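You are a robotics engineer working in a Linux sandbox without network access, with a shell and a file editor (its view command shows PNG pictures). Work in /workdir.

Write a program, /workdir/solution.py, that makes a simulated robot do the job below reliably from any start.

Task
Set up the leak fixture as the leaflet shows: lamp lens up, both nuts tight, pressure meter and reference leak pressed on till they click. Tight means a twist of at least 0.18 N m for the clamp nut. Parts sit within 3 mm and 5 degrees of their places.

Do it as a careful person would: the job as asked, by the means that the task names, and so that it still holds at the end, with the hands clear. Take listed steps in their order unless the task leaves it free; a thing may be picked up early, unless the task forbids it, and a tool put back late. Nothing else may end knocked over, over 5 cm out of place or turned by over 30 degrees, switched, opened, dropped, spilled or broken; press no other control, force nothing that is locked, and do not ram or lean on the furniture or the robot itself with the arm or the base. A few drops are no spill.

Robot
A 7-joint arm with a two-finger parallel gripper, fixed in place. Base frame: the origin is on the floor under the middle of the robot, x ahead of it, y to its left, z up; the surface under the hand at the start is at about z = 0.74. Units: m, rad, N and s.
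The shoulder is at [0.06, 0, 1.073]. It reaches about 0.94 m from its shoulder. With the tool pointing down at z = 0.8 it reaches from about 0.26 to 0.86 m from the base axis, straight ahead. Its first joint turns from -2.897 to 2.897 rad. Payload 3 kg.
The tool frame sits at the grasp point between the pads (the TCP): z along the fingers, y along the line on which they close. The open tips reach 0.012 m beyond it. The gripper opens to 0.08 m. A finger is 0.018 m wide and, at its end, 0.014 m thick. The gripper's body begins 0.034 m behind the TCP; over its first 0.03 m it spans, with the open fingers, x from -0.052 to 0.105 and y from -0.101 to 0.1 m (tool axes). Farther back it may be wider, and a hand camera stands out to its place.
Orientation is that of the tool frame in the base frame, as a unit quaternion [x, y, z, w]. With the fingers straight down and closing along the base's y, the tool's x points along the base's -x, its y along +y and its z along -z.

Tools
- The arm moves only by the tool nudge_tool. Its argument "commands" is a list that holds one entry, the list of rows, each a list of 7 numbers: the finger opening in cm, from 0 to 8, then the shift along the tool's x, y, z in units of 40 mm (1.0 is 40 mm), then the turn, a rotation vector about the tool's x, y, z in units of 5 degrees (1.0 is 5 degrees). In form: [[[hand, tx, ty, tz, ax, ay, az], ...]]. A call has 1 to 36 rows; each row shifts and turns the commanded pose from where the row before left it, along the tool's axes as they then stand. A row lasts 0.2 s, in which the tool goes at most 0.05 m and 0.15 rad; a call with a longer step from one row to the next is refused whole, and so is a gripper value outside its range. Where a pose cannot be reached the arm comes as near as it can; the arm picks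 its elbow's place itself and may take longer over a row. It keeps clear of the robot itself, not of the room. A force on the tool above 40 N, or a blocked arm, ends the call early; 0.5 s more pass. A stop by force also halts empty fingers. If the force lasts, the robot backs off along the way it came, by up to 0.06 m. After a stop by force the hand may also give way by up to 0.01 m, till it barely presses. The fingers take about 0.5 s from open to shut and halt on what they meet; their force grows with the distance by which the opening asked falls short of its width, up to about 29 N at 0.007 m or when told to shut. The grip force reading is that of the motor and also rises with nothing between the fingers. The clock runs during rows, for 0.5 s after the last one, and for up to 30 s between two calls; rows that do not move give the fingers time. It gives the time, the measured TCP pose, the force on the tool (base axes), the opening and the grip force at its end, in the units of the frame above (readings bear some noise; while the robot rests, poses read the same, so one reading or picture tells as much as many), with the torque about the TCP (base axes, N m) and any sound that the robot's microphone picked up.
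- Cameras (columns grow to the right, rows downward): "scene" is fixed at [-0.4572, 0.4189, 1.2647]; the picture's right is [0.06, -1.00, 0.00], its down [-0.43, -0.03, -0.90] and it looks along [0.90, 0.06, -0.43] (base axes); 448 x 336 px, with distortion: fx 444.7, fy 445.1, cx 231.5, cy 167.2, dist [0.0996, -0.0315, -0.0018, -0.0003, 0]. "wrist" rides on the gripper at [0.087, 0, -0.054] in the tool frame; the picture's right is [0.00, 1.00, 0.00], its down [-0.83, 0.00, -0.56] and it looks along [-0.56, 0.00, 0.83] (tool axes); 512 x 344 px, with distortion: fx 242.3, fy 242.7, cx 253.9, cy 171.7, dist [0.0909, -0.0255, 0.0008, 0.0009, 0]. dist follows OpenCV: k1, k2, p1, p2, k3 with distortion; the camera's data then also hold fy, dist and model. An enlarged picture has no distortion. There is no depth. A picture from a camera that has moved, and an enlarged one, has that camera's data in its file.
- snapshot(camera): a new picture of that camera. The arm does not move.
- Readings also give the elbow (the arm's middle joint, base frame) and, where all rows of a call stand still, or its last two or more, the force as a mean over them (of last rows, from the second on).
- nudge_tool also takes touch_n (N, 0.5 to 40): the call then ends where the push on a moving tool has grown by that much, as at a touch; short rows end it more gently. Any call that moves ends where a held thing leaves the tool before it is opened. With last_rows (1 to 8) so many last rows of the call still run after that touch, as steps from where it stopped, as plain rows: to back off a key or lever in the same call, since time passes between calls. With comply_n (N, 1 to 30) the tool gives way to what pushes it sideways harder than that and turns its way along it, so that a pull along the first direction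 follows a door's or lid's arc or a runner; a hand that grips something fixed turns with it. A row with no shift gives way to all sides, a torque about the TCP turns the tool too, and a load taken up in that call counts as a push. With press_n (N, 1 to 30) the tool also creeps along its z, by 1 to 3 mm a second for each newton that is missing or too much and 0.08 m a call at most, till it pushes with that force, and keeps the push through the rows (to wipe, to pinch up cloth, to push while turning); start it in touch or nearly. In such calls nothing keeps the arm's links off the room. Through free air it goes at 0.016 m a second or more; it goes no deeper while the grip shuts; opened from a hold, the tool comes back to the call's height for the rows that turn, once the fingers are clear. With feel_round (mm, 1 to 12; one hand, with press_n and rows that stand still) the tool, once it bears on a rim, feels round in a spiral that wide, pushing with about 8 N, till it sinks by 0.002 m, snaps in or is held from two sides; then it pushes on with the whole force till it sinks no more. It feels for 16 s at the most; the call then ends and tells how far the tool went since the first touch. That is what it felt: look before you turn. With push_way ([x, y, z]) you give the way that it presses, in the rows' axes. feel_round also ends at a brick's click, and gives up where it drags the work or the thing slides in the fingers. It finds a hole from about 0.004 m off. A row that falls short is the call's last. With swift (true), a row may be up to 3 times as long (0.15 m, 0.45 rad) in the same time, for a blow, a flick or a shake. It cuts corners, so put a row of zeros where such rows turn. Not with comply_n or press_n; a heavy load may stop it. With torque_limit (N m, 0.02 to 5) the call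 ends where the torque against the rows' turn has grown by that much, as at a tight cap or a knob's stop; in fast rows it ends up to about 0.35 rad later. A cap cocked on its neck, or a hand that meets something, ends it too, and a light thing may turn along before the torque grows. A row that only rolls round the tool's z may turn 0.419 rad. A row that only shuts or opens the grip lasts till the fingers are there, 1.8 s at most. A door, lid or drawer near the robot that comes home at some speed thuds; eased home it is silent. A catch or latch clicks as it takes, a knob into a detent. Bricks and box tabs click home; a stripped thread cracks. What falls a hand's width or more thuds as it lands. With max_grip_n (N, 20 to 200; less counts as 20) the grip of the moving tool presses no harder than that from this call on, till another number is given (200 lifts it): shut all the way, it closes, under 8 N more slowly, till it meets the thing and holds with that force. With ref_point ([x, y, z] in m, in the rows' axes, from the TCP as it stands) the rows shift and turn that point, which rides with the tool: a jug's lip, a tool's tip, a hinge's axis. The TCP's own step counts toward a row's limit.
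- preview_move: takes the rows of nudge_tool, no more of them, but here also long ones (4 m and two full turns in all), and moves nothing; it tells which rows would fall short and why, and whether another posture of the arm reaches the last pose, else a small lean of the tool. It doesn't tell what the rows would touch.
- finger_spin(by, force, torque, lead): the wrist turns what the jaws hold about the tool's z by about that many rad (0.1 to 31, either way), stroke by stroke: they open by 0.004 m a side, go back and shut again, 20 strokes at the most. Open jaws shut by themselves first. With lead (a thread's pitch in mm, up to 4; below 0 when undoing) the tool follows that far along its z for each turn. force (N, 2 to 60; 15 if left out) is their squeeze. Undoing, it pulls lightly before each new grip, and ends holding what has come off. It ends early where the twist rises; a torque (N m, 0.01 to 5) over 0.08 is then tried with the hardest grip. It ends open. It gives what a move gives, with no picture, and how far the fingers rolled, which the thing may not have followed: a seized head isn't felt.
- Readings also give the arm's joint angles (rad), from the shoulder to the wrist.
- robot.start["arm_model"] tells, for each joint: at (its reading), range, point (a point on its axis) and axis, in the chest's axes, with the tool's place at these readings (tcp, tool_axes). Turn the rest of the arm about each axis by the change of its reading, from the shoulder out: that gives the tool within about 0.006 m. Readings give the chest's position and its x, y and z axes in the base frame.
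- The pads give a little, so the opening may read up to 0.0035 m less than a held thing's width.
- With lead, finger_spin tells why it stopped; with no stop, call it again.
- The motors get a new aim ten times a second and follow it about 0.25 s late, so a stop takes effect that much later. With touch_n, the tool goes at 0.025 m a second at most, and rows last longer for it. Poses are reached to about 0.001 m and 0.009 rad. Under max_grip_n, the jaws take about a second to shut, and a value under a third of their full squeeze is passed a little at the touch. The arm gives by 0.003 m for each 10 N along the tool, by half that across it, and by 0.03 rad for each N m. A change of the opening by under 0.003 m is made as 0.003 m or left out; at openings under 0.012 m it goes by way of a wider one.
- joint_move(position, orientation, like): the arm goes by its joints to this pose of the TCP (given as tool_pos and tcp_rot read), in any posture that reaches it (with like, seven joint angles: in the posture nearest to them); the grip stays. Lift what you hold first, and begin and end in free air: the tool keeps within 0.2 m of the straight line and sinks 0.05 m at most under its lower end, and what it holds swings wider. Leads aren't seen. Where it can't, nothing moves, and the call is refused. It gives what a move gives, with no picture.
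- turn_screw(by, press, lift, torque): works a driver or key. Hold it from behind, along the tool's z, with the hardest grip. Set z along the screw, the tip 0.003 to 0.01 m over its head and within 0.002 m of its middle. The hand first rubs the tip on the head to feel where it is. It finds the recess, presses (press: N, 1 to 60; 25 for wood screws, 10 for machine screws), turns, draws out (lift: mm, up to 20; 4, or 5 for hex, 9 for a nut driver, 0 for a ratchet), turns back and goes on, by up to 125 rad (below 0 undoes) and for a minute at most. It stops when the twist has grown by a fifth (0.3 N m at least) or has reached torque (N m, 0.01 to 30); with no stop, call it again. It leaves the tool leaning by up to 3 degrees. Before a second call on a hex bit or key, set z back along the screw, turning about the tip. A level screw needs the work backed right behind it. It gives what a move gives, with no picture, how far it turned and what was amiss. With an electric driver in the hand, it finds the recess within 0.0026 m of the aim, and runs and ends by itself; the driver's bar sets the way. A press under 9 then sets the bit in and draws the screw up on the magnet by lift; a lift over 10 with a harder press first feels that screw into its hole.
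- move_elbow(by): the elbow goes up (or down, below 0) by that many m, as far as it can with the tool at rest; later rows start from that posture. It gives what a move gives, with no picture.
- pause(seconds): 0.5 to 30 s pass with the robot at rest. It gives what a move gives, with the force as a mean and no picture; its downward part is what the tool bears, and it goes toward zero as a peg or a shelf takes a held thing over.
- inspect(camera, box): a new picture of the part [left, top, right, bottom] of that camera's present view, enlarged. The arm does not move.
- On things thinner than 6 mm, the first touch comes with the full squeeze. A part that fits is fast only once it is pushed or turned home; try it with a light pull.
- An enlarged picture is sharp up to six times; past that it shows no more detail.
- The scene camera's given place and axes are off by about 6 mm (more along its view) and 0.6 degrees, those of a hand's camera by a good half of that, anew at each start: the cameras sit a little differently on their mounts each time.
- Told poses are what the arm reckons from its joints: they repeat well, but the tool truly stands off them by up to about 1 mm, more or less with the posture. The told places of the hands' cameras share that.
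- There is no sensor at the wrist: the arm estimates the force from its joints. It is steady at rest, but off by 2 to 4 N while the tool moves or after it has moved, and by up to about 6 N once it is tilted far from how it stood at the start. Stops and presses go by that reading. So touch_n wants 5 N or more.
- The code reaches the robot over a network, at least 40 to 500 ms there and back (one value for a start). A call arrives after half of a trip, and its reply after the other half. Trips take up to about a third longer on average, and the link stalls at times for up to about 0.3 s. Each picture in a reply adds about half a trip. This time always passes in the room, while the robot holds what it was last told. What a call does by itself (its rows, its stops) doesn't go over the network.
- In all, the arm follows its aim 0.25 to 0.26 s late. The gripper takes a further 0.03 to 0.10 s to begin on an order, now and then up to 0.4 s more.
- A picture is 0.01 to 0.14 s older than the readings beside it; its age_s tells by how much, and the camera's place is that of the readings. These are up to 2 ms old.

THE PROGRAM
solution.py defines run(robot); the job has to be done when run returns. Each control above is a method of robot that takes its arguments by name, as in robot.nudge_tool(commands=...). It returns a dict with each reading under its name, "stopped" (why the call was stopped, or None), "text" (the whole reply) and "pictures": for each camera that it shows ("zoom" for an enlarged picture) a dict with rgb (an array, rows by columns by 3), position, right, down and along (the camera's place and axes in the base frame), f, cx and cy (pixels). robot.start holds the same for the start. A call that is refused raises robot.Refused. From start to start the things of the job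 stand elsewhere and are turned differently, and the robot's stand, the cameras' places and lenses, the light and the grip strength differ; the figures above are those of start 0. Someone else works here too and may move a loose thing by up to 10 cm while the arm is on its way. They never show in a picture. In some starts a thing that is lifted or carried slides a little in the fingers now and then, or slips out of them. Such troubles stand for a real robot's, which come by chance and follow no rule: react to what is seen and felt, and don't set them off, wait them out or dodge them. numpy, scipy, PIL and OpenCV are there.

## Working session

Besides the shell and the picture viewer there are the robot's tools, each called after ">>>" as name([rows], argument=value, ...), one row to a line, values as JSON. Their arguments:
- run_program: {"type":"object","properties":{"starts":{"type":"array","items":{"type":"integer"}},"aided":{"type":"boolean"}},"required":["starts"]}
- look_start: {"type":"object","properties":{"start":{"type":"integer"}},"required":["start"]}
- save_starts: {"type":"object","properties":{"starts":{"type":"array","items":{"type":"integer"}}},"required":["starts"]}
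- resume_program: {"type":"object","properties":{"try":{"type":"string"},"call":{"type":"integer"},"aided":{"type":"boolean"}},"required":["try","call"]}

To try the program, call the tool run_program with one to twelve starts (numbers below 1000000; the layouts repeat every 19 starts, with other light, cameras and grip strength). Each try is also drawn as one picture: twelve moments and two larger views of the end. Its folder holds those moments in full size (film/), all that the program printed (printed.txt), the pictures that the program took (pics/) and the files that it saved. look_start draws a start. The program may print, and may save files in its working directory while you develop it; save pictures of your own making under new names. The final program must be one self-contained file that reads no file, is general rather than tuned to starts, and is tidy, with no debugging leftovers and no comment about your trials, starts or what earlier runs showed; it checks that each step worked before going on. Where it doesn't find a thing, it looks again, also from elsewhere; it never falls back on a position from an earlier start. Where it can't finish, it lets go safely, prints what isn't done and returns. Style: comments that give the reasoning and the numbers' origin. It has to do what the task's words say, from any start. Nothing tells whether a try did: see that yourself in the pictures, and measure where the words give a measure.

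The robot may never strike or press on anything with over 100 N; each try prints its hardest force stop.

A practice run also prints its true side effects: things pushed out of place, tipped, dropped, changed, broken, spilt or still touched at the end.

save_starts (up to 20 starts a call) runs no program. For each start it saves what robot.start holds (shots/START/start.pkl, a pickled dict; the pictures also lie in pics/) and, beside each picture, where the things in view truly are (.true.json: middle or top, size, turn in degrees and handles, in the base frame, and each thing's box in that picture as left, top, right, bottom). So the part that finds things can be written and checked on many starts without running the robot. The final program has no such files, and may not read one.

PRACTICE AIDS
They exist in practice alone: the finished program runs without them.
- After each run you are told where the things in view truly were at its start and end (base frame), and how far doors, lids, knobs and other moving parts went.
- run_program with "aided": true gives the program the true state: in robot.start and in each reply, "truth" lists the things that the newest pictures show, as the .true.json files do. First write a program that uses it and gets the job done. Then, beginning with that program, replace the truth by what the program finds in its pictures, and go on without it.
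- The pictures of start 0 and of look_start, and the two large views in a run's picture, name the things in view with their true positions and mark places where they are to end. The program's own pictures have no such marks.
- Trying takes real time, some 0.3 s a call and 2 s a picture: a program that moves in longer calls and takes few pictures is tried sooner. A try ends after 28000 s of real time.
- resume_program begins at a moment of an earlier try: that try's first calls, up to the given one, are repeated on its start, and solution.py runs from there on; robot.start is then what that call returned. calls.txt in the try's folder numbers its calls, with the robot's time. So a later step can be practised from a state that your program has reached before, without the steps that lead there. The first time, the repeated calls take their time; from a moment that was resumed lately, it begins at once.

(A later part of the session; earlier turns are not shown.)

```bash
cd /workdir; cat src/a_geom.py src/b_shapes.py src/b_solids.py
```

```text
import copy
import itertools
from dataclasses import dataclass

import cv2
import numpy as np
from scipy.ndimage import gaussian_filter1d
from scipy.spatial.transform import Rotation

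# ---------------------------------------------------------------------------
# Geometry. Lengths are millimetres and angles degrees throughout; the robot's
# metres are converted where they come in and go out. Poses are 4 x 4 matrices.
# ---------------------------------------------------------------------------

UP = np.array([0.0, 0.0, 1.0])


def shift(x=0.0, y=0.0, z=0.0):
    pose = np.eye(4)
    pose[:3, 3] = x, y, z
    return pose


def turn(x=0.0, y=0.0, z=0.0):
    """The pose of a rotation vector."""
    pose = np.eye(4)
    pose[:3, :3] = Rotation.from_rotvec([x, y, z], degrees=True).as_matrix()
    return pose


def step(six):
    """The pose of three shifts and a rotation vector."""
    return shift(*six[:3]) @ turn(*six[3:])


def six_of(pose):
    return np.r_[pose[:3, 3], Rotation.from_matrix(pose[:3, :3]).as_rotvec(degrees=True)]


def inv(pose):
    return np.linalg.inv(pose)


def apply(pose, points):
    return np.asarray(points, float) @ pose[:3, :3].T + pose[:3, 3]


def unit(vectors):
    return vectors / np.maximum(np.linalg.norm(vectors, axis=-1, keepdims=True), 1e-9)


def bearing(vector):
    return np.degrees(np.arctan2(vector[1], vector[0]))


def heading(angle):
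    return np.array([np.cos(np.radians(angle)), np.sin(np.radians(angle)), 0.0])


def wrap(angle, period=360.0):
    return (angle + period / 2) % period - period / 2


def tilt_of(pose):
    """How far the z axis of a pose leans from upright."""
    return np.degrees(np.arccos(np.clip(pose[2, 2], -1, 1)))


def gap(a, b):
    """The level distance between two poses."""
    return np.linalg.norm(a[:2, 3] - b[:2, 3])


# ---------------------------------------------------------------------------
# Outlines. Each thing is described by the edges that a camera at `eye` (in the
# thing's own frame, z up from its foot) sees of it. An edge is a table with one
# row per point: place, tangent, outward direction, and the mix of red, green
# and blue that falls off outward across it. All sizes are measured on enlarged
# pictures from the calibrated hand camera, to about 0.2 mm.
# ---------------------------------------------------------------------------

LIGHT = np.array([0.33, 0.33, 0.33])
DARK = -LIGHT
RED = np.array([0.5, -0.5, 0.0])
BLUE = np.array([-0.5, 0.0, 0.5])
ORANGE = np.array([0.6, -0.3, -0.3])
YELLOW = np.array([0.4, 0.2, -0.6])
EITHER = np.zeros(3)  # any change of colour: the ground behind the edge varies

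POST_X, STUD_TOP, BAR_SEAT = 70.0, 112.3, 80.6
PLATE_TOP, DOWEL_TOP = 20.0, 37.6
PORT_X, PORT_Y, PORT_TOP, NIPPLE_TOP = 80.0, -52.0, 28.0, 42.0
NEST_DECK, NEST_TOP, NEST_FLOOR = 25.4, 37.0, 14.0
RING_HEIGHT, REST_HEIGHT = 4.6, 13.4


def edge(points, tangents, outward, colour):
    return np.hstack(np.broadcast_arrays(points, tangents, outward, colour))


def rim(radius, z, colour, eye, half=None, at=(0.0, 0.0), count=40):
    """A level circle, or its half that is 'near' to the eye or 'far' from it."""
    angles = np.linspace(0, 2 * np.pi, count, endpoint=False)
    outward = np.stack([np.cos(angles), np.sin(angles), 0 * angles], 1)
    points = radius * outward + [*at, z]
    rows = edge(points, np.cross(UP, outward), outward, colour)
    if half is None:
        return rows
    facing = np.sum(outward * unit((eye - points) * [1, 1, 0]), 1)
    return rows[facing > 0.15 if half == 'near' else facing < -0.15]


def line(a, b, outward, colour, count):
    a, b = np.array(a, float), np.array(b, float)
    return edge(a + np.linspace(0.07, 0.93, count)[:, None] * (b - a), unit(b - a), outward, colour)


def flanks(radius, low, high, colour, eye, at=(0.0, 0.0), count=8):
    """The two straight sides of a cylinder's silhouette."""
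    toward = eye[:2] - at
    spread = np.degrees(np.arccos(min(radius / np.linalg.norm(toward), 1.0)))
    sides = [heading(bearing(toward) + way * spread) for way in (1, -1)]
    return np.vstack([line(radius * s + [*at, low], radius * s + [*at, high], s, colour, count) for s in sides])


def drum(radius, low, high, colour, eye, at=(0.0, 0.0), count=40):
    """The two round ends of a cylinder's silhouette."""
    return np.vstack([rim(radius, low, colour, eye, 'near' if eye[2] > low else 'far', at, count),
                      rim(radius, high, colour, eye, 'far' if eye[2] > high else 'near', at, count)])


def block(x0, x1, y0, y1, low, high, colour, eye, spacing=6.0):
    """The level edges of a block's silhouette, and the top edges of the sides that face the eye."""
    corners = np.array([[x0, y0, 0], [x1, y0, 0], [x1, y1, 0], [x0, y1, 0]], float)
    rows = []
    for a, b in zip(corners, np.roll(corners, -1, 0)):
        outward = np.cross(unit(b - a), UP)
        count = max(5, int(np.linalg.norm(b - a) / spacing))
        facing = unit(eye - (a + b) / 2) @ outward
        z = UP * (low if facing > 0 else high)
        rows.append(line(a + z, b + z, outward, colour, count))
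        if facing > 0.3:
            rows.append(line(a + UP * high, b + UP * high, outward, EITHER, count // 2))
    return np.vstack(rows)


def finger_outline(opening):
    """In the tool frame: the crisp edges of the pale fingers and their dark pads, from the pads' faces."""
    edges = (((8.22, 9.42, 12.0), (8.37, 9.37, -4.2), (0, -1, 0), LIGHT),
             ((8.2, 14.32, 10.5), (8.46, 14.32, -4.8), (0, 1, 0), LIGHT),
             ((8.9, 7.99, -5.21), (-9.35, 7.97, -5.21), (0, -1, 0), LIGHT),
             ((8.57, 15.18, -4.61), (9.9, 25.04, -21.51), (0, 1, 0), LIGHT),
             ((-9.44, 7.75, -4.93), (-10.32, 13.04, -13.95), (0, -1, 0), LIGHT),
             ((6.5, 10.1, 12.03), (6.26, 13.59, 12.21), (0, 0, 1), LIGHT),
             ((-8.01, 2.0, -5.3), (-8.23, 8.0, -5.35), (-1, 0, 0), DARK))
    rows = np.vstack([line(a, b, outward, colour, 14) for a, b, outward, colour in edges])
    rows[:, 1] += opening / 2
    return np.vstack([rows, rows * ([1, -1, 1] * 3 + [1, 1, 1])])


def fixture_outline(eye):
    """Origin under the centre hole, x from the blue port to the red one, y toward the leaflet."""
    rows = [rim(2.85, PLATE_TOP, DARK, eye, count=12)]
    for side, colour in ((1, RED), (-1, BLUE)):
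        rows += [drum(4.7, 20.6, 23.6, DARK, eye, at, 20) for at in ((side * 38, -66), (side * 100, 34))]
        rows.append(drum(10.63, 20.8, 27.35, colour, eye, (side * PORT_X, PORT_Y), 28))
    for a, b, outward in (((110, -77.7), (110, 44.1), (1, 0, 0)), ((-110, -77.7), (-110, 44.1), (-1, 0, 0)),
                          ((-110, -77.7), (110, -77.7), (0, -1, 0)), ((-110, 44.1), (110, 44.1), (0, 1, 0))):
        if (eye - [*a, 0]) @ outward < 0:  # only the far edges stand clean against the mat
            rows.append(line([*a, PLATE_TOP], [*b, PLATE_TOP], outward, LIGHT, 14))
    return np.vstack(rows)


def leaflet_outline(eye):
    """The foot of the leaflet and the lowest part of its sides; z runs up the sheet."""
    return np.vstack([line((-210, 0, 0), (210, 0, 0), (0, 0, -1), LIGHT, 24)]
                     + [line((x, 0, 0), (x, 0, 80), (x / 210, 0, 0), LIGHT, 10) for x in (-210, 210)])


def rest_outline(eye):
    return block(-35, 35, -15, 15, 0, 10, EITHER, eye, 3.0)


def nest_outline(eye):
    return np.vstack([block(-44, 44, -29, 29, 0.5, NEST_DECK, EITHER, eye), rim(21.9, 35.5, DARK, eye)]
                     + [rim(3.6, NEST_DECK, DARK, eye, at=(x, 0), count=16) for x in (-35, 35)])


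def ring_outline(eye):
    return np.vstack([drum(29.4, 0.3, RING_HEIGHT, ORANGE, eye, count=48),
                      rim(25.4, RING_HEIGHT, -ORANGE, eye, 'near', count=48),
                      rim(25.4, 0.3, -ORANGE, eye, 'far', count=48)])


def lamp_outline(eye):
    return np.vstack([drum(20.8, 0.4, 33.6, EITHER, eye, count=28), rim(16.4, 32.8, LIGHT, eye, 'far'),
                      rim(16.4, 34.1, LIGHT, eye, 'near'), rim(5.0, 33.6, YELLOW, eye, count=20)])


def bell_outline(eye):
    return np.vstack([drum(29.05, 3.4, 24.6, EITHER, eye, count=56), flanks(29.05, 4, 24, EITHER, eye, count=4),
                      rim(11.9, 29.1, EITHER, eye, 'far')])


def bar_outline(eye):
    return np.vstack([block(-85.9, 85.9, -12, 12, 0.4, 13.9, BLUE, eye)]
                     + [rim(5.75, 13.9, DARK, eye, at=(x, 0), count=24) for x in (-POST_X, POST_X)])


def nut_outline(eye):
    """18 teeth between radii 14.6 and 15.9 on a boss 5.8 high, and the bore."""
    corners = [(15.9, 14.6)[k % 2] * heading(10 * k) for k in range(37)]
    rows = [rim(4.3, 20.0, DARK, eye, count=32)]
    for a, b in zip(corners, corners[1:]):
        middle = (a + b) / 2
        facing = unit(middle) @ unit((eye - middle) * [1, 1, 0])
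        if abs(facing) > 0.35:
            z = 5.8 if facing > 0 else 19.6
            rows.append(edge((middle + UP * z)[None], unit(b - a), np.cross(unit(b - a), UP), YELLOW))
    return np.vstack(rows)


def meter_outline(eye):
    """The white dial and its black hub, and the blue foot where the head doesn't hide it."""
    foot = np.vstack([rim(11.0, 0.3, BLUE, eye, 'near'), flanks(11.0, 1, 21, BLUE, eye, count=10)])
    toward = eye - foot[:, :3]
    at_head = foot[:, :3] + toward * ((22 - foot[:, 2:3]) / toward[:, 2:3])
    return np.vstack([rim(17.2, 39.0, LIGHT, eye, count=48), rim(1.8, 39.4, DARK, eye, count=12),
                      foot[np.linalg.norm(at_head[:, :2], axis=1) > 20]])


def leak_outline(eye):
    """z runs from the socket's mouth to the brass tip."""
    return np.vstack([flanks(11.0, 1, 18, RED, eye, count=10), flanks(10.5, 20, 39, RED, eye, count=10),
                      rim(10.7, 0.3, RED, eye, 'near' if eye[2] > 0 else 'far'),
                      rim(10.1, 39.7, RED, eye, 'far' if eye[2] > 40 else 'near')])


# ---------------------------------------------------------------------------
# Solids, for keeping clear of things, and the table of parts.
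# ---------------------------------------------------------------------------

class Solid:
    """A box or an upright cylinder, with points every 5 mm along its edges."""

    def __init__(self, low, high, is_round=False, pose=np.eye(4)):
        low, high = np.array(low, float), np.array(high, float)
        self.pose, self.half = pose @ shift(*(low + high) / 2), np.abs(high - low) / 2
        self.rounding = self.half[0] if is_round else 0.0
        if is_round:
            plan = np.array([heading(angle) for angle in range(0, 360, 30)]) * self.half
        else:
            plan = np.array([[1, 1, 0], [-1, 1, 0], [-1, -1, 0], [1, -1, 0]]) * self.half
        foot, top = plan - UP * self.half, plan + UP * self.half
        ends = [*zip(foot, top), *zip(foot, np.roll(foot, 1, 0)), *zip(top, np.roll(top, 1, 0))]
        self.cloud = np.vstack([np.linspace(a, b, int(np.linalg.norm(b - a) / 5) + 2)[:-1] for a, b in ends])

    def at(self, pose):
        other = copy.copy(self)
        other.pose = pose @ self.pose
        return other

    def points(self):
        return apply(self.pose, self.cloud)

    def grown(self, margin):
        return apply(self.pose, self.cloud * (1 + margin / self.half))

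    def distances(self, points):
        """Below zero inside."""
        beyond = np.abs((points - self.pose[:3, 3]) @ self.pose[:3, :3]) - self.half
        side = np.hypot((beyond[..., 0] + self.rounding).clip(0), (beyond[..., 1] + self.rounding).clip(0))
        side += np.minimum(beyond[..., :2].max(-1) + self.rounding, 0) - self.rounding
        return np.hypot(side.clip(0), beyond[..., 2].clip(0)) + np.minimum(np.maximum(side, beyond[..., 2]), 0)

    def distance(self, points):
        return self.distances(points).min()


def cylinder(radius, low, high, x=0.0, y=0.0, pose=np.eye(4)):
    return Solid((x - radius, y - radius, low), (x + radius, y + radius, high), True, pose)


def placed(solids, pose):
    return [solid.at(pose) for solid in solids]


def surround(solids, margin):
    return np.vstack([solid.grown(margin) for solid in solids])


def clearance(moving, standing, enough):
    """The least distance between two sets of solids, told up to `enough`."""
    least = enough
    for a, b in itertools.product(moving, standing):
        if np.linalg.norm(a.pose[:3, 3] - b.pose[:3, 3]) < np.linalg.norm(a.half) + np.linalg.norm(b.half) + least:
            least = min(least, a.distance(b.points()), b.distance(a.points()))
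    return least


def unhidden(outline, pose, solids):
    """The outline of a thing at about this pose, less what the solids hide of it."""
    near = [solid.at(inv(pose)) for solid in solids if solid.distance(pose[None, :3, 3]) < 150]

    def seen(eye):
        rows = outline(eye)
        rays = rows[:, None, :3] + np.geomspace(2.5, 120, 30)[:, None] * unit(eye - rows[:, None, :3])
        return rows[np.all([solid.distances(rays).min(1) > 0 for solid in near], 0)] if near else rows
    return seen


def finger_boxes(narrow, wide):
    """The room that the fingers take between two openings, as pairs of corners in the tool frame."""
    boxes = []
    for side in (1, -1):
        boxes.append([[-9, side * narrow / 2, -7], [9, side * (wide / 2 + 14.5), 12]])
        boxes.append([[-11, side * (narrow / 2 + 8), -36], [11, side * (wide / 2 + 26), -5]])
    return np.sort(np.array(boxes, float), axis=1)


# In the tool frame, measured on the scene camera's pictures: the gripper's body, the black box on
# it, the camera and its stalk, and the last link.
HAND = [Solid((-22, -101, -60), (22, 101, -34)), Solid((-33, -103, -105), (33, 103, -60)),
        Solid((-52, -18, -82), (-28, 18, -41)),
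        Solid((-15, -14, -28), (15, 14, 1), pose=shift(86.7, 0, -53.3) @ turn(y=-34.2)),
        Solid((-31, -10, -9), (31, 10, 9), pose=shift(55, 0, -80) @ turn(y=-20)),
        cylinder(62, -260, -105)]
# The two links of the wrist, about the point 207 mm behind the TCP; x points back toward the shoulder.
WRIST = [cylinder(60, -135, 135, pose=shift(x=88) @ turn(x=90))]

FIXTURE = [Solid((-110, -78, 0), (110, 44, PLATE_TOP)), Solid((-7, 44, 3), (7, 62, 17))]
for _side in (1, -1):
    FIXTURE += [cylinder(9, PLATE_TOP, BAR_SEAT, _side * POST_X), cylinder(5, BAR_SEAT, STUD_TOP, _side * POST_X),
                cylinder(3, PLATE_TOP, DOWEL_TOP, _side * 35),
                cylinder(11, PLATE_TOP, PORT_TOP, _side * PORT_X, PORT_Y),
                cylinder(4.5, PORT_TOP, NIPPLE_TOP, _side * PORT_X, PORT_Y)]
LEAFLET, LEAFLET_LEAN = [Solid((-212, 0, 0), (212, 10, 295))], 25.0
REST = [Solid((-35, -15, 0), (35, 15, REST_HEIGHT))]


@dataclass(eq=False)
class Kind:
    name: str
    outline: object
    solids: list
    colours: tuple   # what shows of it from above ...
    area: float      # ... over about so many mm^2
    level: float     # ... at about this height over the mat
    period: float    # it looks the same after this turn about the upright; 0 if it is round
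    rest: np.ndarray  # its pose on the mat, from the point under its middle
    span: float      # its least width seen from above
    width: float     # between the pads
    grip: float      # the TCP's place along its z


# The pads bear from 5 to 11 mm beyond the TCP and the tips touch at 13. The grips leave the tips
# 1 to 3 mm over whatever is beside a part when it is home. The soft ring is taken by its wall.
NEST = Kind('nest', nest_outline, [Solid((-44, -29, 0), (44, 29, NEST_DECK)), cylinder(24.9, NEST_DECK, NEST_TOP)],
            ('cream',), 5100, 15, 180, np.eye(4), 50, 49.8, 40.5)
RING = Kind('seal ring', ring_outline, [cylinder(29.4, 0, RING_HEIGHT)],
            ('orange',), 700, 16, 0, shift(z=REST_HEIGHT), 59, 4.0, 13.4)
LAMP = Kind('lamp', lamp_outline, [cylinder(20.9, 0, 34)],
            ('grey', 'black', 'cream'), 1400, 19, 0, np.eye(4), 42, 41.8, 38.5)
BELL = Kind('bell', bell_outline, [cylinder(29, 0, 24.6), cylinder(12, 24.6, 30)],
            ('grey',), 2600, 14, 0, np.eye(4), 58, 58.0, 23.0)
BAR = Kind('bar', bar_outline, [Solid((-86, -12, 0), (86, 12, 14))], ('blue',), 4000, 7, 180, np.eye(4), 24, 24.0, 15.0)
NUT = Kind('nut', nut_outline, [cylinder(15.9, 0, 20)], ('yellow',), 750, 13, 20, np.eye(4), 32, 31.5, 19.0)
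METER = Kind('pressure meter', meter_outline, [cylinder(11, 0, 22), cylinder(19, 22, 39)],
             ('grey',), 1100, 34, 0, np.eye(4), 38, 38.0, 36.0)
LEAK = Kind('reference leak', leak_outline, [cylinder(11, 0, 44)],
            ('red',), 850, 11, 360, shift(-20, 0, 10.8) @ turn(y=90), 21, 21.0, 27.0)
KINDS = (NEST, RING, LAMP, BELL, BAR, NUT, METER, LEAK)
```

```bash
cd /workdir; cat src/c_fit.py src/d_find.py
```

```text
# ---------------------------------------------------------------------------
# Pictures, and fitting outlines to them.
# ---------------------------------------------------------------------------

def box_corners(box):
    return np.array(list(itertools.product(*np.transpose(box))), float)


def camera_pose(data):
    pose = shift(*(1000 * np.array(data['position'])))
    pose[:3, :3] = Rotation.from_matrix(np.stack([data['right'], data['down'], data['along']], 1)).as_matrix()
    return pose


def edge_strength(slope, colour):
    return np.where(colour.any(-1), -np.sum(slope * colour, -1), np.linalg.norm(slope, axis=-1) / np.sqrt(3))


class Picture:
    """An enlarged picture: those have no distortion, so a pinhole describes them."""

    def __init__(self, data, tool=None, opening=None):
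        self.rgb = data['rgb'].astype(np.float32)
        self.f, self.centre = data['f'], np.array([data['cx'], data['cy']])
        self.told = self.camera = camera_pose(data)
        self.tool, self.opening = tool, opening
        self.clear = np.ones(self.rgb.shape[:2], np.uint8)

    def correct(self, mount, margin):
        """Allow for how the camera truly sits on its mount, and blank out the fingers."""
        self.camera = self.told @ mount
        self.clear[:] = 1
        for low, high in finger_boxes(self.opening, self.opening):
            self.blank(apply(self.tool, box_corners([low - margin, high + margin])))

    def blank(self, corners):
        """Leave out what a convex solid covers."""
        cv2.fillConvexPoly(self.clear, cv2.convexHull(self.project(corners).clip(-2e4, 2e4).round().astype(np.int32)), 0)

    def without(self, solids):
        """A copy that leaves out what these convex solids cover."""
        other = copy.copy(self)
        other.clear = self.clear.copy()
        for corners in solids:
            other.blank(corners)
        return other

    def pixels(self, local):
        return local[..., :2] / np.maximum(local[..., 2:], 1.0) * self.f + self.centre

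    def project(self, points):
        return self.pixels(apply(inv(self.camera), points))

    def on_level(self, pixels, z):
        """Where the rays through these pixels meet a level plane."""
        flat = (np.asarray(pixels, float) - self.centre) / self.f
        rays = np.concatenate([flat, np.ones(flat.shape[:-1] + (1,))], -1) @ self.camera[:3, :3].T
        return self.camera[:3, 3] + rays * (z - self.camera[2, 3]) / np.minimum(rays[..., 2:], -1e-3)

    def shows(self, pixels, border=3):
        rows, columns = self.clear.shape
        u, v = np.moveaxis(np.round(np.clip(pixels, -1, 1e4)).astype(int), -1, 0)
        inside = (u >= border) & (u < columns - border) & (v >= border) & (v < rows - border)
        return inside & (self.clear[v.clip(0, rows - 1), u.clip(0, columns - 1)] > 0)

    def trace(self, rows, view):
        """An outline's pixels, the way it runs there and its outward normals; `view` is its pose in the camera."""
        points, tangents, outward, _ = np.split(rows, 4, axis=1)
        pixels = self.pixels(apply(view, points))
        along = unit(self.pixels(apply(view, points + 0.1 * tangents)) - pixels)
        normals = along[:, ::-1] * [1, -1]
        normals *= np.sign(np.sum(normals * (self.pixels(apply(view, points + 0.1 * outward)) - pixels), 1))[:, None]
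        return pixels, along, normals

    def edges(self, outline, view, reach):
        """Look across each point of an outline, up to `reach` mm, for the picture's edge.

        Gives the points in view, their pixels, normals and offsets to the edge, whether
        there is one, and pixels per mm.
        """
        rows = outline(inv(view)[:3, 3])
        rows = rows[self.shows(self.pixels(apply(view, rows[:, :3])))]
        if not len(rows):
            return None
        points, colour = rows[:, :3], rows[:, 9:]
        pixels, along, normals = self.trace(rows, view)
        scale = self.f / np.median(apply(view, points)[:, 2])
        span = max(reach * scale, 1.5)
        offsets = np.arange(-np.ceil(span) - 3, np.ceil(span) + 3.1, 0.5)
        strips = (pixels[:, None, None] + offsets[:, None, None] * normals[:, None, None]
                  + np.array([-1.0, 0.0, 1.0])[:, None] * along[:, None, None]).astype(np.float32)
        strip = cv2.remap(self.rgb, strips.reshape(len(rows), -1, 2), None, cv2.INTER_CUBIC,
                          borderMode=cv2.BORDER_REPLICATE).reshape(len(rows), -1, 3, 3).mean(2)
        slope = 2 * gaussian_filter1d(strip, 1.5, axis=1, order=1)  # grey levels per pixel
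        strength = edge_strength(slope, colour[:, None])
        inner = strength[:, 1:-1]
        peaks = (inner >= strength[:, :-2]) & (inner > strength[:, 2:]) & (np.abs(offsets[1:-1]) <= span)
        peaks &= (inner > 3.0) & self.shows(strips[:, 1:-1, 1], 1)  # grain alone makes slopes of 1 to 2
        merit = np.where(peaks, np.sqrt(np.abs(inner)) * np.exp(-0.5 * (offsets[1:-1] / span) ** 2), 0)
        best, each = np.argmax(merit, 1) + 1, np.arange(len(rows))
        before, at, after = (strength[each, best + k] for k in (-1, 0, 1))
        offset = offsets[best] + 0.25 * (before - after) / np.minimum(before - 2 * at + after, -1e-6)
        return points, pixels, normals, offset, peaks.any(1), scale


def solve(outline, pictures, views, slack, reaches):
    """Find the unknowns that lay an outline on the pictures' edges.

    `views(x)` gives the thing's pose in each camera; `slack` is how far each unknown may
    be from zero. Returns them with the share of the outline that lies on edges.
    """
    slack = np.array(slack, float)
    free = np.flatnonzero(slack)
    x = np.zeros(len(slack))

    def match(reach):
        found = [(k, p.edges(outline, view, reach)) for k, (p, view) in enumerate(zip(pictures, views(x)))]
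        return [(k, *edges) for k, edges in found if edges is not None]

    def misses(matches, x):
        poses = views(x)
        return np.concatenate([(np.sum((pictures[k].pixels(apply(poses[k], points)) - pixels) * normals, 1)
                                - offset)[hit] / scale for k, points, pixels, normals, offset, hit, scale in matches])

    for reach in reaches:
        matches = match(reach)
        if sum(m[5].sum() for m in matches) < 10:
            return x, 0.0
        spread = max(reach / 4, 0.4 / max(m[6] for m in matches))
        miss = misses(matches, x)
        slopes = np.stack([(misses(matches, x + 0.01 * np.eye(len(x))[k]) - miss) / 0.01 for k in free], 1)
        change = np.zeros(len(free))
        for _ in range(5):  # Cauchy weights, so that hidden stretches and foreign edges don't pull
            weight = 1 / (spread ** 2 + (miss + slopes @ change) ** 2) / 4
            change = -np.linalg.solve(slopes.T @ (slopes * weight[:, None]) + np.diag(slack[free] ** -2),
                                      slopes.T @ (miss * weight) + x[free] / slack[free] ** 2)
        x[free] += change
    matches = match(0.6)
    close = [hit & (np.abs(offset) < max(1.0, 0.35 * scale)) for *_, offset, hit, scale in matches]
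    return x, sum(c.sum() for c in close) / max(sum(len(c) for c in close), 30)


def fit(outline, pictures, pose, slack, reach=3.0, about=None):
    """Refine a pose by shifts and turns in the frame `about` (level axes at its origin if left out)."""
    about = shift(*pose[:3, 3]) if about is None else about
    own = inv(about) @ pose
    cameras = [inv(p.camera) @ about for p in pictures]
    reaches = [reach, reach, reach / 2, min(reach / 2, 1.0), 0.6, 0.6]
    x, score = solve(outline, pictures, lambda x: [c @ step(x) @ own for c in cameras], slack, reaches)
    return about @ step(x) @ own, score


def search(outline, pictures, poses, shifts, blur=1.2):
    """Of these poses, each moved by each of these shifts, the one that lays the outline best on edges."""
    sums, counts, sizes = np.zeros((3, len(poses), len(shifts)))
    for picture in pictures:
        camera = inv(picture.camera)
        sigma = max(0.7, blur * picture.f / max((camera @ poses[0])[2, 3], 30.0))
        # Scaled so that a sharp step of 40 grey levels makes a slope of 1.
        slopes = np.stack(np.gradient(cv2.GaussianBlur(picture.rgb, (0, 0), sigma), axis=(1, 0)), 2) * sigma / 16
        for k, pose in enumerate(poses):
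            view = camera @ pose
            rows = outline(inv(view)[:3, 3])
            normals = picture.trace(rows, view)[2].astype(np.float32)
            pixels = picture.pixels(apply(view, rows[:, :3]) + (shifts @ camera[:3, :3].T)[:, None])
            seen = picture.shows(pixels, 1)
            u, v = np.moveaxis(np.where(seen[..., None], pixels.round(), 0).astype(int), -1, 0)
            strength = edge_strength(np.einsum('snkc,nk->snc', slopes[v, u], normals), rows[:, 9:])
            sums[k] += np.sum(np.tanh(strength.clip(0)) * seen, 1)
            counts[k] += seen.sum(1)
            sizes[k] += len(rows)
    scores = sums / np.maximum(counts, 0.6 * sizes)  # hiding most of the outline must not pay
    k, j = np.unravel_index(scores.argmax(), scores.shape)
    return shift(*shifts[j]) @ poses[k]


def grid(reach, spacing, first=(1, 0, 0), second=(0, 1, 0)):
    """Shifts on a grid in the plane of two directions, up to `reach` from zero."""
    steps = np.arange(-(reach // spacing), reach // spacing + 1) * spacing
    pairs = np.array([pair for pair in itertools.product(steps, steps) if np.hypot(*pair) <= reach])
    return pairs @ np.array([first, second], float)


# ---------------------------------------------------------------------------
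# Finding things by colour.
# ---------------------------------------------------------------------------

def colours(picture):
    """Masks of the colours that tell the things apart; hue is in degrees, the rest from 0 to 1."""
    hue, purity, value = np.moveaxis(cv2.cvtColor(cv2.GaussianBlur(picture.rgb, (0, 0), 0.7) / 255,
                                                  cv2.COLOR_RGB2HSV), -1, 0)
    hue = wrap(hue - 150) + 150  # from -30 to 330, so that red doesn't straddle the ends
    masks = {
        'mat': (hue > 130) & (hue < 180) & (purity > 0.33),
        'red': (hue < 8) & (purity > 0.5) & (value > 0.2),
        'orange': (hue >= 8) & (hue < 33) & (purity > 0.42) & (value > 0.2),
        'yellow': (hue >= 33) & (hue < 68) & (purity > 0.5) & (value > 0.3),
        'cream': (hue > 35) & (hue < 85) & (purity > 0.1) & (purity < 0.48) & (value > 0.3),
        'blue': (hue > 200) & (hue < 240) & (purity > 0.42) & (value > 0.15),
        'grey': (purity < 0.3) & (value > 0.25),
        'black': (purity < 0.4) & (value <= 0.25),
    }
    return {name: mask & (picture.clear > 0) for name, mask in masks.items()}


def blobs(picture, mask, z, area, narrowest=0.0):
    """The middles of a mask's patches that cover about `area` mm^2 of the level z.

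    The mask is first drawn as seen from above, 2 mm to a pixel, and rid of all that is
    narrower than `narrowest`: the tape marks, and the fringes of other things.
    """
    rows, columns = mask.shape
    corners = picture.on_level(list(itertools.product((0, columns), (0, rows))), z)[:, :2]
    corners = corners.clip(picture.camera[:2, 3] - 600, picture.camera[:2, 3] + 600)
    origin, size = corners.min(0), (np.ptp(corners, axis=0) / 2 + 2).astype(int)
    warp = cv2.getPerspectiveTransform(
        np.float32(list(itertools.product((0, columns), (0, rows // 2)))),
        np.float32((picture.on_level(list(itertools.product((0, columns), (0, rows // 2))), z)[:, :2] - origin) / 2))
    plan = (cv2.warpPerspective(mask.astype(np.float32), warp, size.tolist()) > 0.4).astype(np.uint8)
    plan = cv2.morphologyEx(plan, cv2.MORPH_CLOSE, np.ones((3, 3)))
    disc = cv2.getStructuringElement(cv2.MORPH_ELLIPSE, (int(narrowest / 4) * 2 + 1,) * 2)
    _, _, stats, middles = cv2.connectedComponentsWithStats(cv2.morphologyEx(plan, cv2.MORPH_OPEN, disc))
    sizes = 4 * stats[:, cv2.CC_STAT_AREA] / area
    return [np.r_[origin + 2 * middle, z] for middle, size in zip(middles[1:], sizes[1:]) if 0.35 < size < 3.2]


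def share(picture, mask, points):
    """The share of these points that show the mask's colour."""
    pixels = picture.project(points)
    u, v = np.round(pixels[picture.shows(pixels, 1)]).astype(int).T
    return mask[v, u].sum() / len(points)


def spot_fixture(picture, table):
    """A red and a blue disc, 160 mm apart on a grey plate."""
    masks = colours(picture)
    face = np.array([[x, y, PLATE_TOP] for x in range(-100, 101, 20) for y in range(-70, 41, 15)], float)
    best, best_score = None, 0.5
    for red in blobs(picture, masks['red'], table + 25, 300):
        for blue in blobs(picture, masks['blue'], table + 25, 300):
            if abs(np.linalg.norm(red - blue) - 2 * PORT_X) < 14:
                pose = shift(*((red + blue) / 2 - 25 * UP)) @ turn(z=bearing(red - blue)) @ shift(y=-PORT_Y)
                if share(picture, masks['grey'], apply(pose, face)) > 0.7:
                    pose, score = fit(fixture_outline, [picture], pose, [9, 9, 6, 0, 0, 3], 5.0)
                    if score > best_score:
                        best, best_score = pose, score
    return best


def spot_leaflet(pictures, fixture):
    """It stands behind the fixture, facing the same way."""
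    poses = [fixture @ shift(y=220) @ turn(z=yaw) @ turn(x=-LEAFLET_LEAN) for yaw in np.arange(-15, 16, 2.0)]
    pose = search(leaflet_outline, pictures, poses, grid(30, 1, 5 * fixture[:3, 0], 3 * fixture[:3, 1])[::2], 4.0)
    return fit(leaflet_outline, pictures, pose, [8, 8, 0, 0, 0, 3], 8.0)


def mask_of(kind, masks):
    return np.any([masks[name] for name in kind.colours], 0)


def candidates(kind, picture, masks, table):
    """The places on the mat where a patch has about a part's colour and size."""
    mask = mask_of(kind, masks)
    narrowest = 0 if kind is RING else 0.58 * kind.span
    return [point - kind.level * UP for point in blobs(picture, mask, table + kind.level, kind.area, narrowest)]


def is_coloured(kind, picture, pose):
    """Whether the picture has a part's colour where it would be: the seal ring's outline is much like the bell's."""
    covered = (picture.clear > 0) & (picture.without([surround(placed(kind.solids, pose), -1)]).clear == 0)
    return mask_of(kind, colours(picture))[covered].sum() > {RING: 0.12, METER: 0.3}.get(kind, 0.6) * covered.sum()


def locate(kind, picture, point, reach, yaws=None):
    """A part at rest on the mat within `reach` of a point: its pose, and how well the picture bears that out."""
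    if yaws is None:
        yaws = np.arange(0, max(kind.period, 1), {BAR: 2.0, NEST: 4.0, NUT: 4.0}.get(kind, 10.0))
    pose = search(kind.outline, [picture], [shift(*point) @ turn(z=yaw) @ kind.rest for yaw in yaws], grid(reach, 2.0))
    pose, score = fit(kind.outline, [picture], pose, [3, 3, 1.5, 0, 0, 4 if kind.period else 0], 2.0)
    return pose, score * is_coloured(kind, picture, pose)
```

```bash
cd /workdir; cat src/e_arm.py src/f_bench.py
```

```text
# ---------------------------------------------------------------------------
# The arm.
# ---------------------------------------------------------------------------

FINGERS_DOWN = np.diag([-1.0, 1.0, -1.0, 1.0])
GIVE = 0.3  # mm per newton along the tool, half of it across (from the robot's description)


def hand(facing, pitch=0.0):
    """Fingers down, the camera looking toward a bearing; pitch swings the fingers that way and the camera down."""
    return turn(z=facing) @ turn(y=-pitch) @ FINGERS_DOWN


def raised(pose, height):
    return shift(z=height) @ pose


def joined(row):
    """The pose of a position, a lean and a bearing."""
    return shift(*row[:3]) @ turn(*row[3:6]) @ hand(row[6])


def lengths(steps):
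    """Of steps in position, lean and bearing. A row may go 50 mm and 8.6 degrees; a degree counts as 4 mm."""
    swing = np.linalg.norm(steps[..., 3:6], axis=-1) + np.abs(steps[..., 6])
    return np.maximum(np.linalg.norm(steps[..., :3], axis=-1), 4 * swing)


class Trouble(Exception):
    """A step went wrong in a way that calls for looking again and starting it over."""


class Failure(Exception):
    """The job can't be finished."""


class Arm:
    def __init__(self, robot):
        self.robot = robot
        self.read(robot.start)
        self.aim = self.pose  # rows add up on the commanded pose, not on the measured one
        self.jaws = 80.0
        model = robot.start['arm_model']
        self.zero_pose, self.zero_joints = self.pose, np.array(model['at'])
        self.limits = np.array(model['range'])
        self.axes = unit(np.array(model['axis']))
        self.pivots = 1000 * (np.array(model['point']) + robot.start['chest position'])
        self.shoulder = self.pivots[0]
        self.lens = robot.start['pictures']['wrist']
        self.scene = robot.start['pictures']['scene']  #D
        self.camera = inv(self.pose) @ camera_pose(self.lens)  # as told, in the tool frame
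        self.camera_samples = []
        self.mount = np.eye(4)  # from the told camera to the true one
        self.mount_doubt = 5.0

    def read(self, reply):
        self.pose = shift(*(1000 * np.array(reply['tool_pos'])))
        self.pose[:3, :3] = Rotation.from_quat(reply['tcp_rot']).as_matrix()
        self.joints = np.array(reply['joint angles'])
        self.opening = 1000 * reply['opening']
        self.force = np.array(reply['force'])
        self.reply = reply
        return reply

    # -- kinematics

    def chain(self, joints):
        """The tool's pose, and each joint's pivot and axis, at these joint angles."""
        turns = Rotation.from_rotvec(self.axes * (joints - self.zero_joints)[:, None]).as_matrix()
        pose, pivots, axes = np.eye(4), [], []
        for rotation, pivot, axis in zip(turns, self.pivots, self.axes):
            pivots.append(pose[:3, :3] @ pivot + pose[:3, 3])
            axes.append(pose[:3, :3] @ axis)
            link = np.eye(4)
            link[:3, :3], link[:3, 3] = rotation, pivot - rotation @ pivot
            pose = pose @ link
        return pose @ self.zero_pose, np.array(pivots), np.array(axes)

    def outward(self, point):
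        return bearing(point - self.shoulder)

    def radius(self, point):
        return np.linalg.norm((point - self.shoulder)[:2])

    def split(self, pose):
        """A tool pose as position, lean and bearing, the bearing counted the way that the last joint can turn."""
        across = np.cross(-UP, pose[:3, 2])
        lean = unit(across) * np.degrees(np.arctan2(np.linalg.norm(across), -pose[2, 2]))
        middle = self.outward(pose[:3, 3]) - np.degrees(self.limits[6].mean())
        facing = middle + wrap(bearing(-(turn(*-lean) @ pose)[:3, 0]) - middle)
        return np.r_[pose[:3, 3], lean, facing]

    def posture(self, pose, margin=0.12):
        """Joint angles for a pose with the elbow up, or None if one is within `margin` rad of a limit."""
        out = self.outward(pose[:3, 3])
        joints = np.array([np.radians(out), 0.5, 0.0, 1.7, 0.0, 0.9, np.radians(out - self.split(pose)[6])])
        for _ in range(40):
            tool, pivots, axes = self.chain(joints)
            twist = Rotation.from_matrix(pose[:3, :3] @ tool[:3, :3].T).as_rotvec()
            error = np.r_[pose[:3, 3] - tool[:3, 3], 300 * twist]  # a radian weighs as 300 mm
            if np.linalg.norm(error) < 0.5:
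                inside = (joints > self.limits[:, 0] + margin) & (joints < self.limits[:, 1] - margin)
                return joints if inside.all() else None
            slopes = np.hstack([np.cross(axes, tool[:3, 3] - pivots), 300 * axes]).T
            slopes[:, 2] *= 0.3  # spare the third joint, which swings the elbow sideways
            change = slopes.T @ np.linalg.solve(slopes @ slopes.T + 25 * np.eye(6), error)
            change[2] *= 0.3
            joints = joints + change / max(1.0, np.abs(change).max() / 0.4)
            joints[3] = max(joints[3], 0.7)  # the elbow is straight at 0.47 rad and loses control near there
        return None

    # -- moving

    def between(self, start, goal, spacing):
        """Poses along the straight way between two, as `split` gives them; a degree counts as 4 mm."""
        a, b = self.split(start), self.split(goal)
        return np.linspace(a, b, int(lengths(b - a) / spacing) + 2)

    def nudge(self, poses, **options):
        """One call, a row for each pose. True if the tool got to the last one."""
        rows, last = [], self.aim
        for pose in poses:
            rows.append([self.jaws / 10, *(six_of(inv(last) @ pose) / [40, 40, 40, 5, 5, 5]).tolist()])
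            last = pose
        reply = self.read(self.robot.nudge_tool(commands=[rows], **options))
        error = six_of(inv(last) @ self.pose)
        astray = np.linalg.norm(error[:3]) > 3 + GIVE * np.linalg.norm(self.force) or np.linalg.norm(error[3:]) > 2
        self.aim = self.pose if reply['stopped'] or astray else last
        if reply['stopped'] or astray: log('stop', error.round(1), self.force)  #D
        return not reply['stopped'] and not astray

    def follow(self, path, pace, **options):
        """Go along a path of `split` poses, at most `pace` mm a row, easing in and out."""
        along = np.r_[0, np.cumsum(lengths(np.diff(path, axis=0)))]
        count = int(1.3 * along[-1] / pace) + 1
        even = np.arange(1, count + 1) / count
        marks = along[-1] * (even - 0.3 * np.sin(2 * np.pi * even) / (2 * np.pi))
        poses = [joined(row) for row in np.transpose([np.interp(marks, along, column) for column in path.T])]
        return all(self.nudge(poses[k:k + 36], **options) for k in range(0, count, 36))

    def move(self, goal, pace=32.0, **options):
        return self.follow(self.between(self.aim, goal, 1e4), pace, **options)

    def line_up(self, goal, tolerance, tries):
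        """Friction leaves the tool up to 1 mm off its aim, differently after each move. Aim past the
        goal by the error, till that is within the tolerances along the base's axes."""
        for _ in range(tries):
            self.look(self.pose[None, :3, 3])
            error = (goal - self.pose)[:3, 3]
            log('line_up', error.round(2))  #D
            if np.linalg.norm(error / tolerance) < 1:
                return
            self.move(shift(*error) @ self.aim)

    def press(self, newtons, way, rows, **options):
        """Creep along a direction till the tool pushes with a force, giving way sideways to what guides it."""
        self.nudge([self.aim] * rows, press_n=newtons, push_way=(way @ self.aim[:3, :3]).tolist(),
                   **(options or {'comply_n': 5}))
        if not self.reply['stopped']:  # the aim has crept on, and stays ahead by what the arm gives
            along = self.pose[:3, 2] * (self.pose[:3, 2] @ self.force)
            self.aim = shift(*-GIVE * (self.force + along) / 2) @ self.pose

    def unload(self):
        """Take the aim back to where the tool stands, so that it doesn't spring forward when the jaws open."""
        self.move(self.pose, 8.0)

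    def set_jaws(self, opening, **options):
        self.jaws = float(np.clip(opening, 0, 80))
        self.nudge([self.aim], **options)

    # -- looking

    def look(self, points=None):
        """A picture enlarged round these points, or the whole view. It also tells the tool's pose
        to 0.1 mm, which is finer than the readings do."""
        size = np.array(self.lens['rgb'].shape[1::-1], float)
        middle, half = size / 2, size / 2
        if points is not None:
            local = apply(inv(self.pose @ self.camera @ self.mount), points)
            flat = local[:, :2] / np.maximum(local[:, 2:], 20.0)
            flat *= 1 + self.lens['dist'][0] * np.minimum(np.sum(flat ** 2, 1, keepdims=True), 1.0)
            pixels = np.clip(flat * self.lens['f'] + [self.lens['cx'], self.lens['cy']], 0, size)
            half = size / 2 * np.clip(np.max(np.ptp(pixels, axis=0) / size), 0.2, 1.0)
            middle = np.clip((pixels.min(0) + pixels.max(0)) / 2, half, size - half)
        box = np.clip(np.round([middle - half, middle + half]), 0, size).astype(int).ravel().tolist()
        data = self.robot.inspect(camera='wrist', box=box)['pictures']['zoom']
        if len(self.camera_samples) < 8:  # the readings' noise averages out of the camera's told place
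            self.camera_samples.append(six_of(inv(self.pose) @ camera_pose(data)))
            self.camera = step(np.mean(self.camera_samples, 0))
        self.pose = camera_pose(data) @ inv(self.camera)
        picture = Picture(data, self.pose, self.opening)
        picture.correct(self.mount, self.mount_doubt)
        return picture

    def calibrate(self):
        """Find how the camera sits on the hand from where it shows the fingers. True if they were clear to see."""
        pictures = []
        for _ in range(2):
            pictures.append(self.look(apply(self.pose, box_corners([[-9, -60, -24], [9, 60, 14]]))))
            pictures[-1].clear[:] = 1
        outline = finger_outline(self.opening)
        # The mount is said to be off by 3 to 4 mm and a third of a degree.
        x, score = solve(lambda eye: outline, pictures, lambda x: [inv(self.camera @ step(x))] * 2,
                         [4, 4, 4, 0.5, 0.5, 0.5], [9, 7, 5, 3, 2, 1, 0.6, 0.4, 0.4])
        if score > 0.75:
            self.mount, self.mount_doubt = step(x), 1.2
        return score > 0.75


# ---------------------------------------------------------------------------
# The bench: what stands where, and how to get about among it.
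# ---------------------------------------------------------------------------

TABLE = 740.0   # from the robot's description; the fixture's outline refines it
FLOOR = 50.0    # travel at least this high: it clears any loose part, wherever it has been moved
MARGIN = 12.0   # and this far from everything known
SURE = 0.55     # the share of an outline that has to lie on edges


@dataclass(eq=False)
class Thing:
    kind: Kind
    pose: np.ndarray
    fitted: bool = False

    def solids(self):
        return placed(self.kind.solids, self.pose)

    def foot(self):
        """The level pose on the mat under its middle."""
        return self.pose @ inv(self.kind.rest)


class Bench:
    def __init__(self, arm):
        self.arm = arm
        self.table = TABLE
        self.fixture = self.leaflet = self.rest = None
        self.things = []

    # -- keeping clear

    def solids(self, but=None):
        fixed = ((FIXTURE, self.fixture), (LEAFLET, self.leaflet), (REST, self.rest))
        return ([solid for solids, pose in fixed if pose is not None for solid in placed(solids, pose)]
                + [solid for thing in self.things if thing is not but for solid in thing.solids()])

    def hand_solids(self, tool):
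        wrist = shift(*apply(tool, [0, 0, -207]))
        back = unit(np.cross(tool[:3, 2], np.cross(self.arm.shoulder - wrist[:3, 3], tool[:3, 2])))
        wrist[:3, :3] = np.stack([back, np.cross(tool[:3, 2], back), tool[:3, 2]], 1)
        return placed(HAND, tool) + placed(WRIST, wrist)

    def over_table(self, solids):
        return min(solid.points()[:, 2].min() for solid in solids) - self.table

    def room(self, tool, narrow, wide, thing):
        """The clearance of a hand that takes or lets go of a thing. The fingers, whose size is
        known closely, count 5 mm more, and may come close to the mat."""
        others = self.solids(but=thing)
        fingers = placed([Solid(*box) for box in finger_boxes(narrow, wide)], tool)
        body = self.hand_solids(tool)
        return min(clearance(body, others, 15.0), self.over_table(body), clearance(fingers, others, 10.0) + 5,
                   15.0 if self.over_table(fingers) > 0.5 else 0.0)

    def travel(self, goal, load=(), but=None, pace=32.0):
        """Go up, across as low as is safe, and down. `load` is the held solids in the tool frame."""
        arm = self.arm
        path = arm.between(arm.aim, goal, 15.0)
        others = self.solids(but)
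        fingers = [Solid(*box) for box in finger_boxes(min(arm.opening, arm.jaws or 80), max(arm.opening, arm.jaws))]
        lifts = []
        for row in path:
            moving = self.hand_solids(joined(row)) + placed([*fingers, *load], joined(row))
            lift = max(0.0, FLOOR - self.over_table(moving))
            while lift < 300 and clearance(placed(moving, shift(z=lift)), others, MARGIN) < MARGIN:
                lift += 10.0
            lifts.append(lift)
        # Hold each height for a step on either side, and ramp between heights at 45 degrees.
        steps = np.abs(np.subtract.outer(range(len(path)), range(len(path))))
        across = path.copy()
        across[:, 2] = np.max(path[:, 2] + lifts - 15.0 * (steps - 1).clip(0), axis=1)
        across[:, 2] = np.maximum(across[:, 2], path[:, 2])
        log('travel', np.round(across[::4, 2] - self.table).astype(int)) if across[:, 2].min() < 1000 else 0  #D
        if not arm.follow(np.vstack([path[:1], across, path[-1:]]), pace):
            raise Trouble('the arm was stopped on its way')

    # -- finding things

    def station(self, outward, radius, height=430.0):
        """A pose from which the camera looks down on the mat, the fingers out of the way on the far side."""
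        attitude = hand(outward, -12)
        eye = self.arm.shoulder * [1, 1, 0] + radius * heading(outward) + (self.table + height) * UP
        return shift(*(eye - (attitude @ self.arm.camera)[:3, 3])) @ attitude

    def find_fixture(self):
        """Go over the middle of the mat as the scene camera shows it, and look round from there."""
        arm = self.arm
        rows, columns = arm.robot.start['pictures']['scene']['rgb'].shape[:2]
        scene = Picture(arm.robot.inspect(camera='scene', box=[0, 0, columns, rows])['pictures']['zoom'])
        mat, ways = colours(scene)['mat'], np.arange(-120, 121, 5)
        foot = arm.shoulder * [1, 1, 0] + self.table * UP
        weights = [share(scene, mat, foot + np.outer(range(450, 850, 20), heading(way))) + 1e-6 for way in ways]
        middle = np.average(ways, weights=weights)
        calibrated = False
        for aside, radius in ((0, 420), (0, 530), (25, 530), (-25, 530), (50, 500), (-50, 500)):
            arm.jaws = 80.0 if calibrated else 50.0
            self.travel(self.station(middle + aside, radius))
            calibrated = calibrated or arm.calibrate()
            pose = spot_fixture(arm.look(), self.table) if calibrated else None
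            if pose is not None:
                self.fixture = pose
                if self.gauge_fixture([5, 5, 5, 0, 0, 1.5]):
                    self.table = self.fixture[2, 3]
                    return
                self.fixture = None
        raise Failure('the base plate was not found')

    def gauge_fixture(self, slack, hiding=()):
        """Measure the fixture again from here. The arm's reckoning is off by up to half a degree,
        differently in each posture, so only a measure from close by is good for fitting a part."""
        picture = self.arm.look(surround(placed(FIXTURE[:1], self.fixture), 10))
        picture = picture.without([solid.grown(1.5) for thing in self.things for solid in thing.solids()])
        pose, score = fit(fixture_outline, [picture], self.fixture, slack, 3.0, self.fixture)
        dbg('fixture', six_of(inv(self.fixture) @ pose).round(2), round(score, 2))  #D
        if score < SURE:
            return False
        for thing in self.things:
            if thing.fitted:
                thing.pose = pose @ inv(self.fixture) @ thing.pose
        self.fixture = pose
        return True

    def seat(self, place):
        """The ring, the lamp and the bell centre on the nest, which has 0.6 mm of play on its dowels."""
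        pose = self.fixture @ place.seat
        for thing in self.things:
            if thing.kind is NEST and thing.fitted and place.kind in (RING, LAMP, BELL):
                pose[:2, 3] = thing.pose[:2, 3]
        return pose

    def count(self, kind):
        return sum(thing.kind is kind for thing in self.things)

    def missing(self):
        return [kind for kind in KINDS if self.count(kind) < (2 if kind is NUT else 1)]

    def survey(self):
        """Look over the mat, from more and more places, till every part has been found."""
        out = self.arm.outward(self.fixture[:3, 3])
        self.arm.jaws = 80.0
        pictures = []
        for aside, radius, height in ((0, 530, 430), (28, 530, 430), (-28, 530, 430), (0, 400, 430),
                                      (-45, 460, 430), (-14, 620, 340), (14, 620, 340), (45, 460, 430)):
            self.travel(self.station(out + aside, radius, height))
            pictures.append(self.arm.look())
            if self.leaflet is None or len(pictures) <= 3:
                pose, score = spot_leaflet(pictures, self.fixture)
                self.leaflet = pose if score > 0.4 else self.leaflet
            self.note(pictures[-1])
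            if not self.missing() and self.leaflet is not None and len(pictures) >= 3:
                return

    def note(self, wide):
        """Enlarge each patch of a whole view that no known thing explains, and see which part it is."""
        fixed = placed(FIXTURE, self.fixture) + ([] if self.leaflet is None else placed(LEAFLET, self.leaflet))
        fitted = [solid for thing in self.things if thing.fitted for solid in thing.solids()]
        wide = wide.without([solid.grown(2) for solid in fixed + fitted])
        masks = colours(wide)
        for kind in KINDS:
            for point in candidates(kind, wide, masks, self.table):
                spot = (point + kind.level * UP)[None]
                known = [thing for thing in self.things
                         if thing.kind is kind and np.linalg.norm((thing.foot()[:3, 3] - point)[:2]) < 9
                         or thing.kind is not kind and min(s.distance(spot) for s in thing.solids()) < 6]
                around = point + [(kind.span / 2 + 22) * heading(way) for way in range(0, 360, 20)]
                if not known and share(wide, masks['mat'], around) > 0.25 and self.arm.radius(point) < 1000:
                    self.identify(kind, point, fixed + fitted)

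    def identify(self, kind, point, hiding):
        size = max(solid.half.max() for solid in kind.solids) + 28
        picture = self.arm.look(point + box_corners([[-size, -size, 0], [size, size, 35]]))
        picture = picture.without([solid.grown(1) for solid in hiding if solid.distance(point[None]) < size])
        rivals = (LAMP, BELL, METER) if 'grey' in kind.colours else (kind,)
        found = [(*locate(rival, picture, point, 18.0), rival) for rival in rivals]
        pose, score, kind = max(found, key=lambda entry: entry[1])
        log('identify', [(k.name, round(float(s), 2)) for _, s, k in found], six_of(pose @ inv(kind.rest)).round(1))  #D
        if score < SURE:
            return
        same = sorted((thing for thing in self.things if thing.kind is kind and not thing.fitted),
                      key=lambda thing: gap(thing.pose, pose))
        if same and (kind not in self.missing() or gap(same[0].pose, pose) < 15):
            same[0].pose = pose
        elif kind in self.missing():
            self.things.append(Thing(kind, pose))
        if kind is RING and self.rest is None:
            poses = [pose @ inv(kind.rest) @ turn(z=yaw) for yaw in range(0, 180, 4)]
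            self.rest = search(rest_outline, [picture], poses, grid(3, 1.5))
            log('rest', six_of(self.rest).round(1))  #D

    def gauge(self, thing):
        """Measure a loose part from close by. If it isn't there any more, forget it and return False."""
        picture = self.arm.look(surround(thing.solids(), 16))
        picture = picture.without([s.grown(1) for s in self.solids(but=thing) if self.in_front(s, thing, picture)])
        foot, kind = thing.foot(), thing.kind
        yaws = None if kind.period < 180 else bearing(foot[:3, 0]) + np.arange(-8, 9, 2.0)
        if kind is LEAK:  # which end is which shows surely only from here
            yaws = np.r_[yaws, yaws + 180]
        pose, score = locate(kind, picture, np.r_[foot[:2, 3], self.table], 10.0, yaws)
        dbg('gauge', kind.name, six_of(inv(foot) @ pose @ inv(kind.rest)).round(2), round(score, 2))  #D
        if score < SURE:
            self.things.remove(thing)
            return False
        thing.pose = pose
        return True

    @staticmethod
    def in_front(solid, thing, picture):
        """Whether a solid stands between the camera and some of a thing."""
        points = surround(thing.solids(), 0)[::7]
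        rays = points + np.linspace(0.04, 0.8, 40)[:, None, None] * (picture.camera[:3, 3] - points)
        return solid.distance(rays.reshape(-1, 3)) < 0
```

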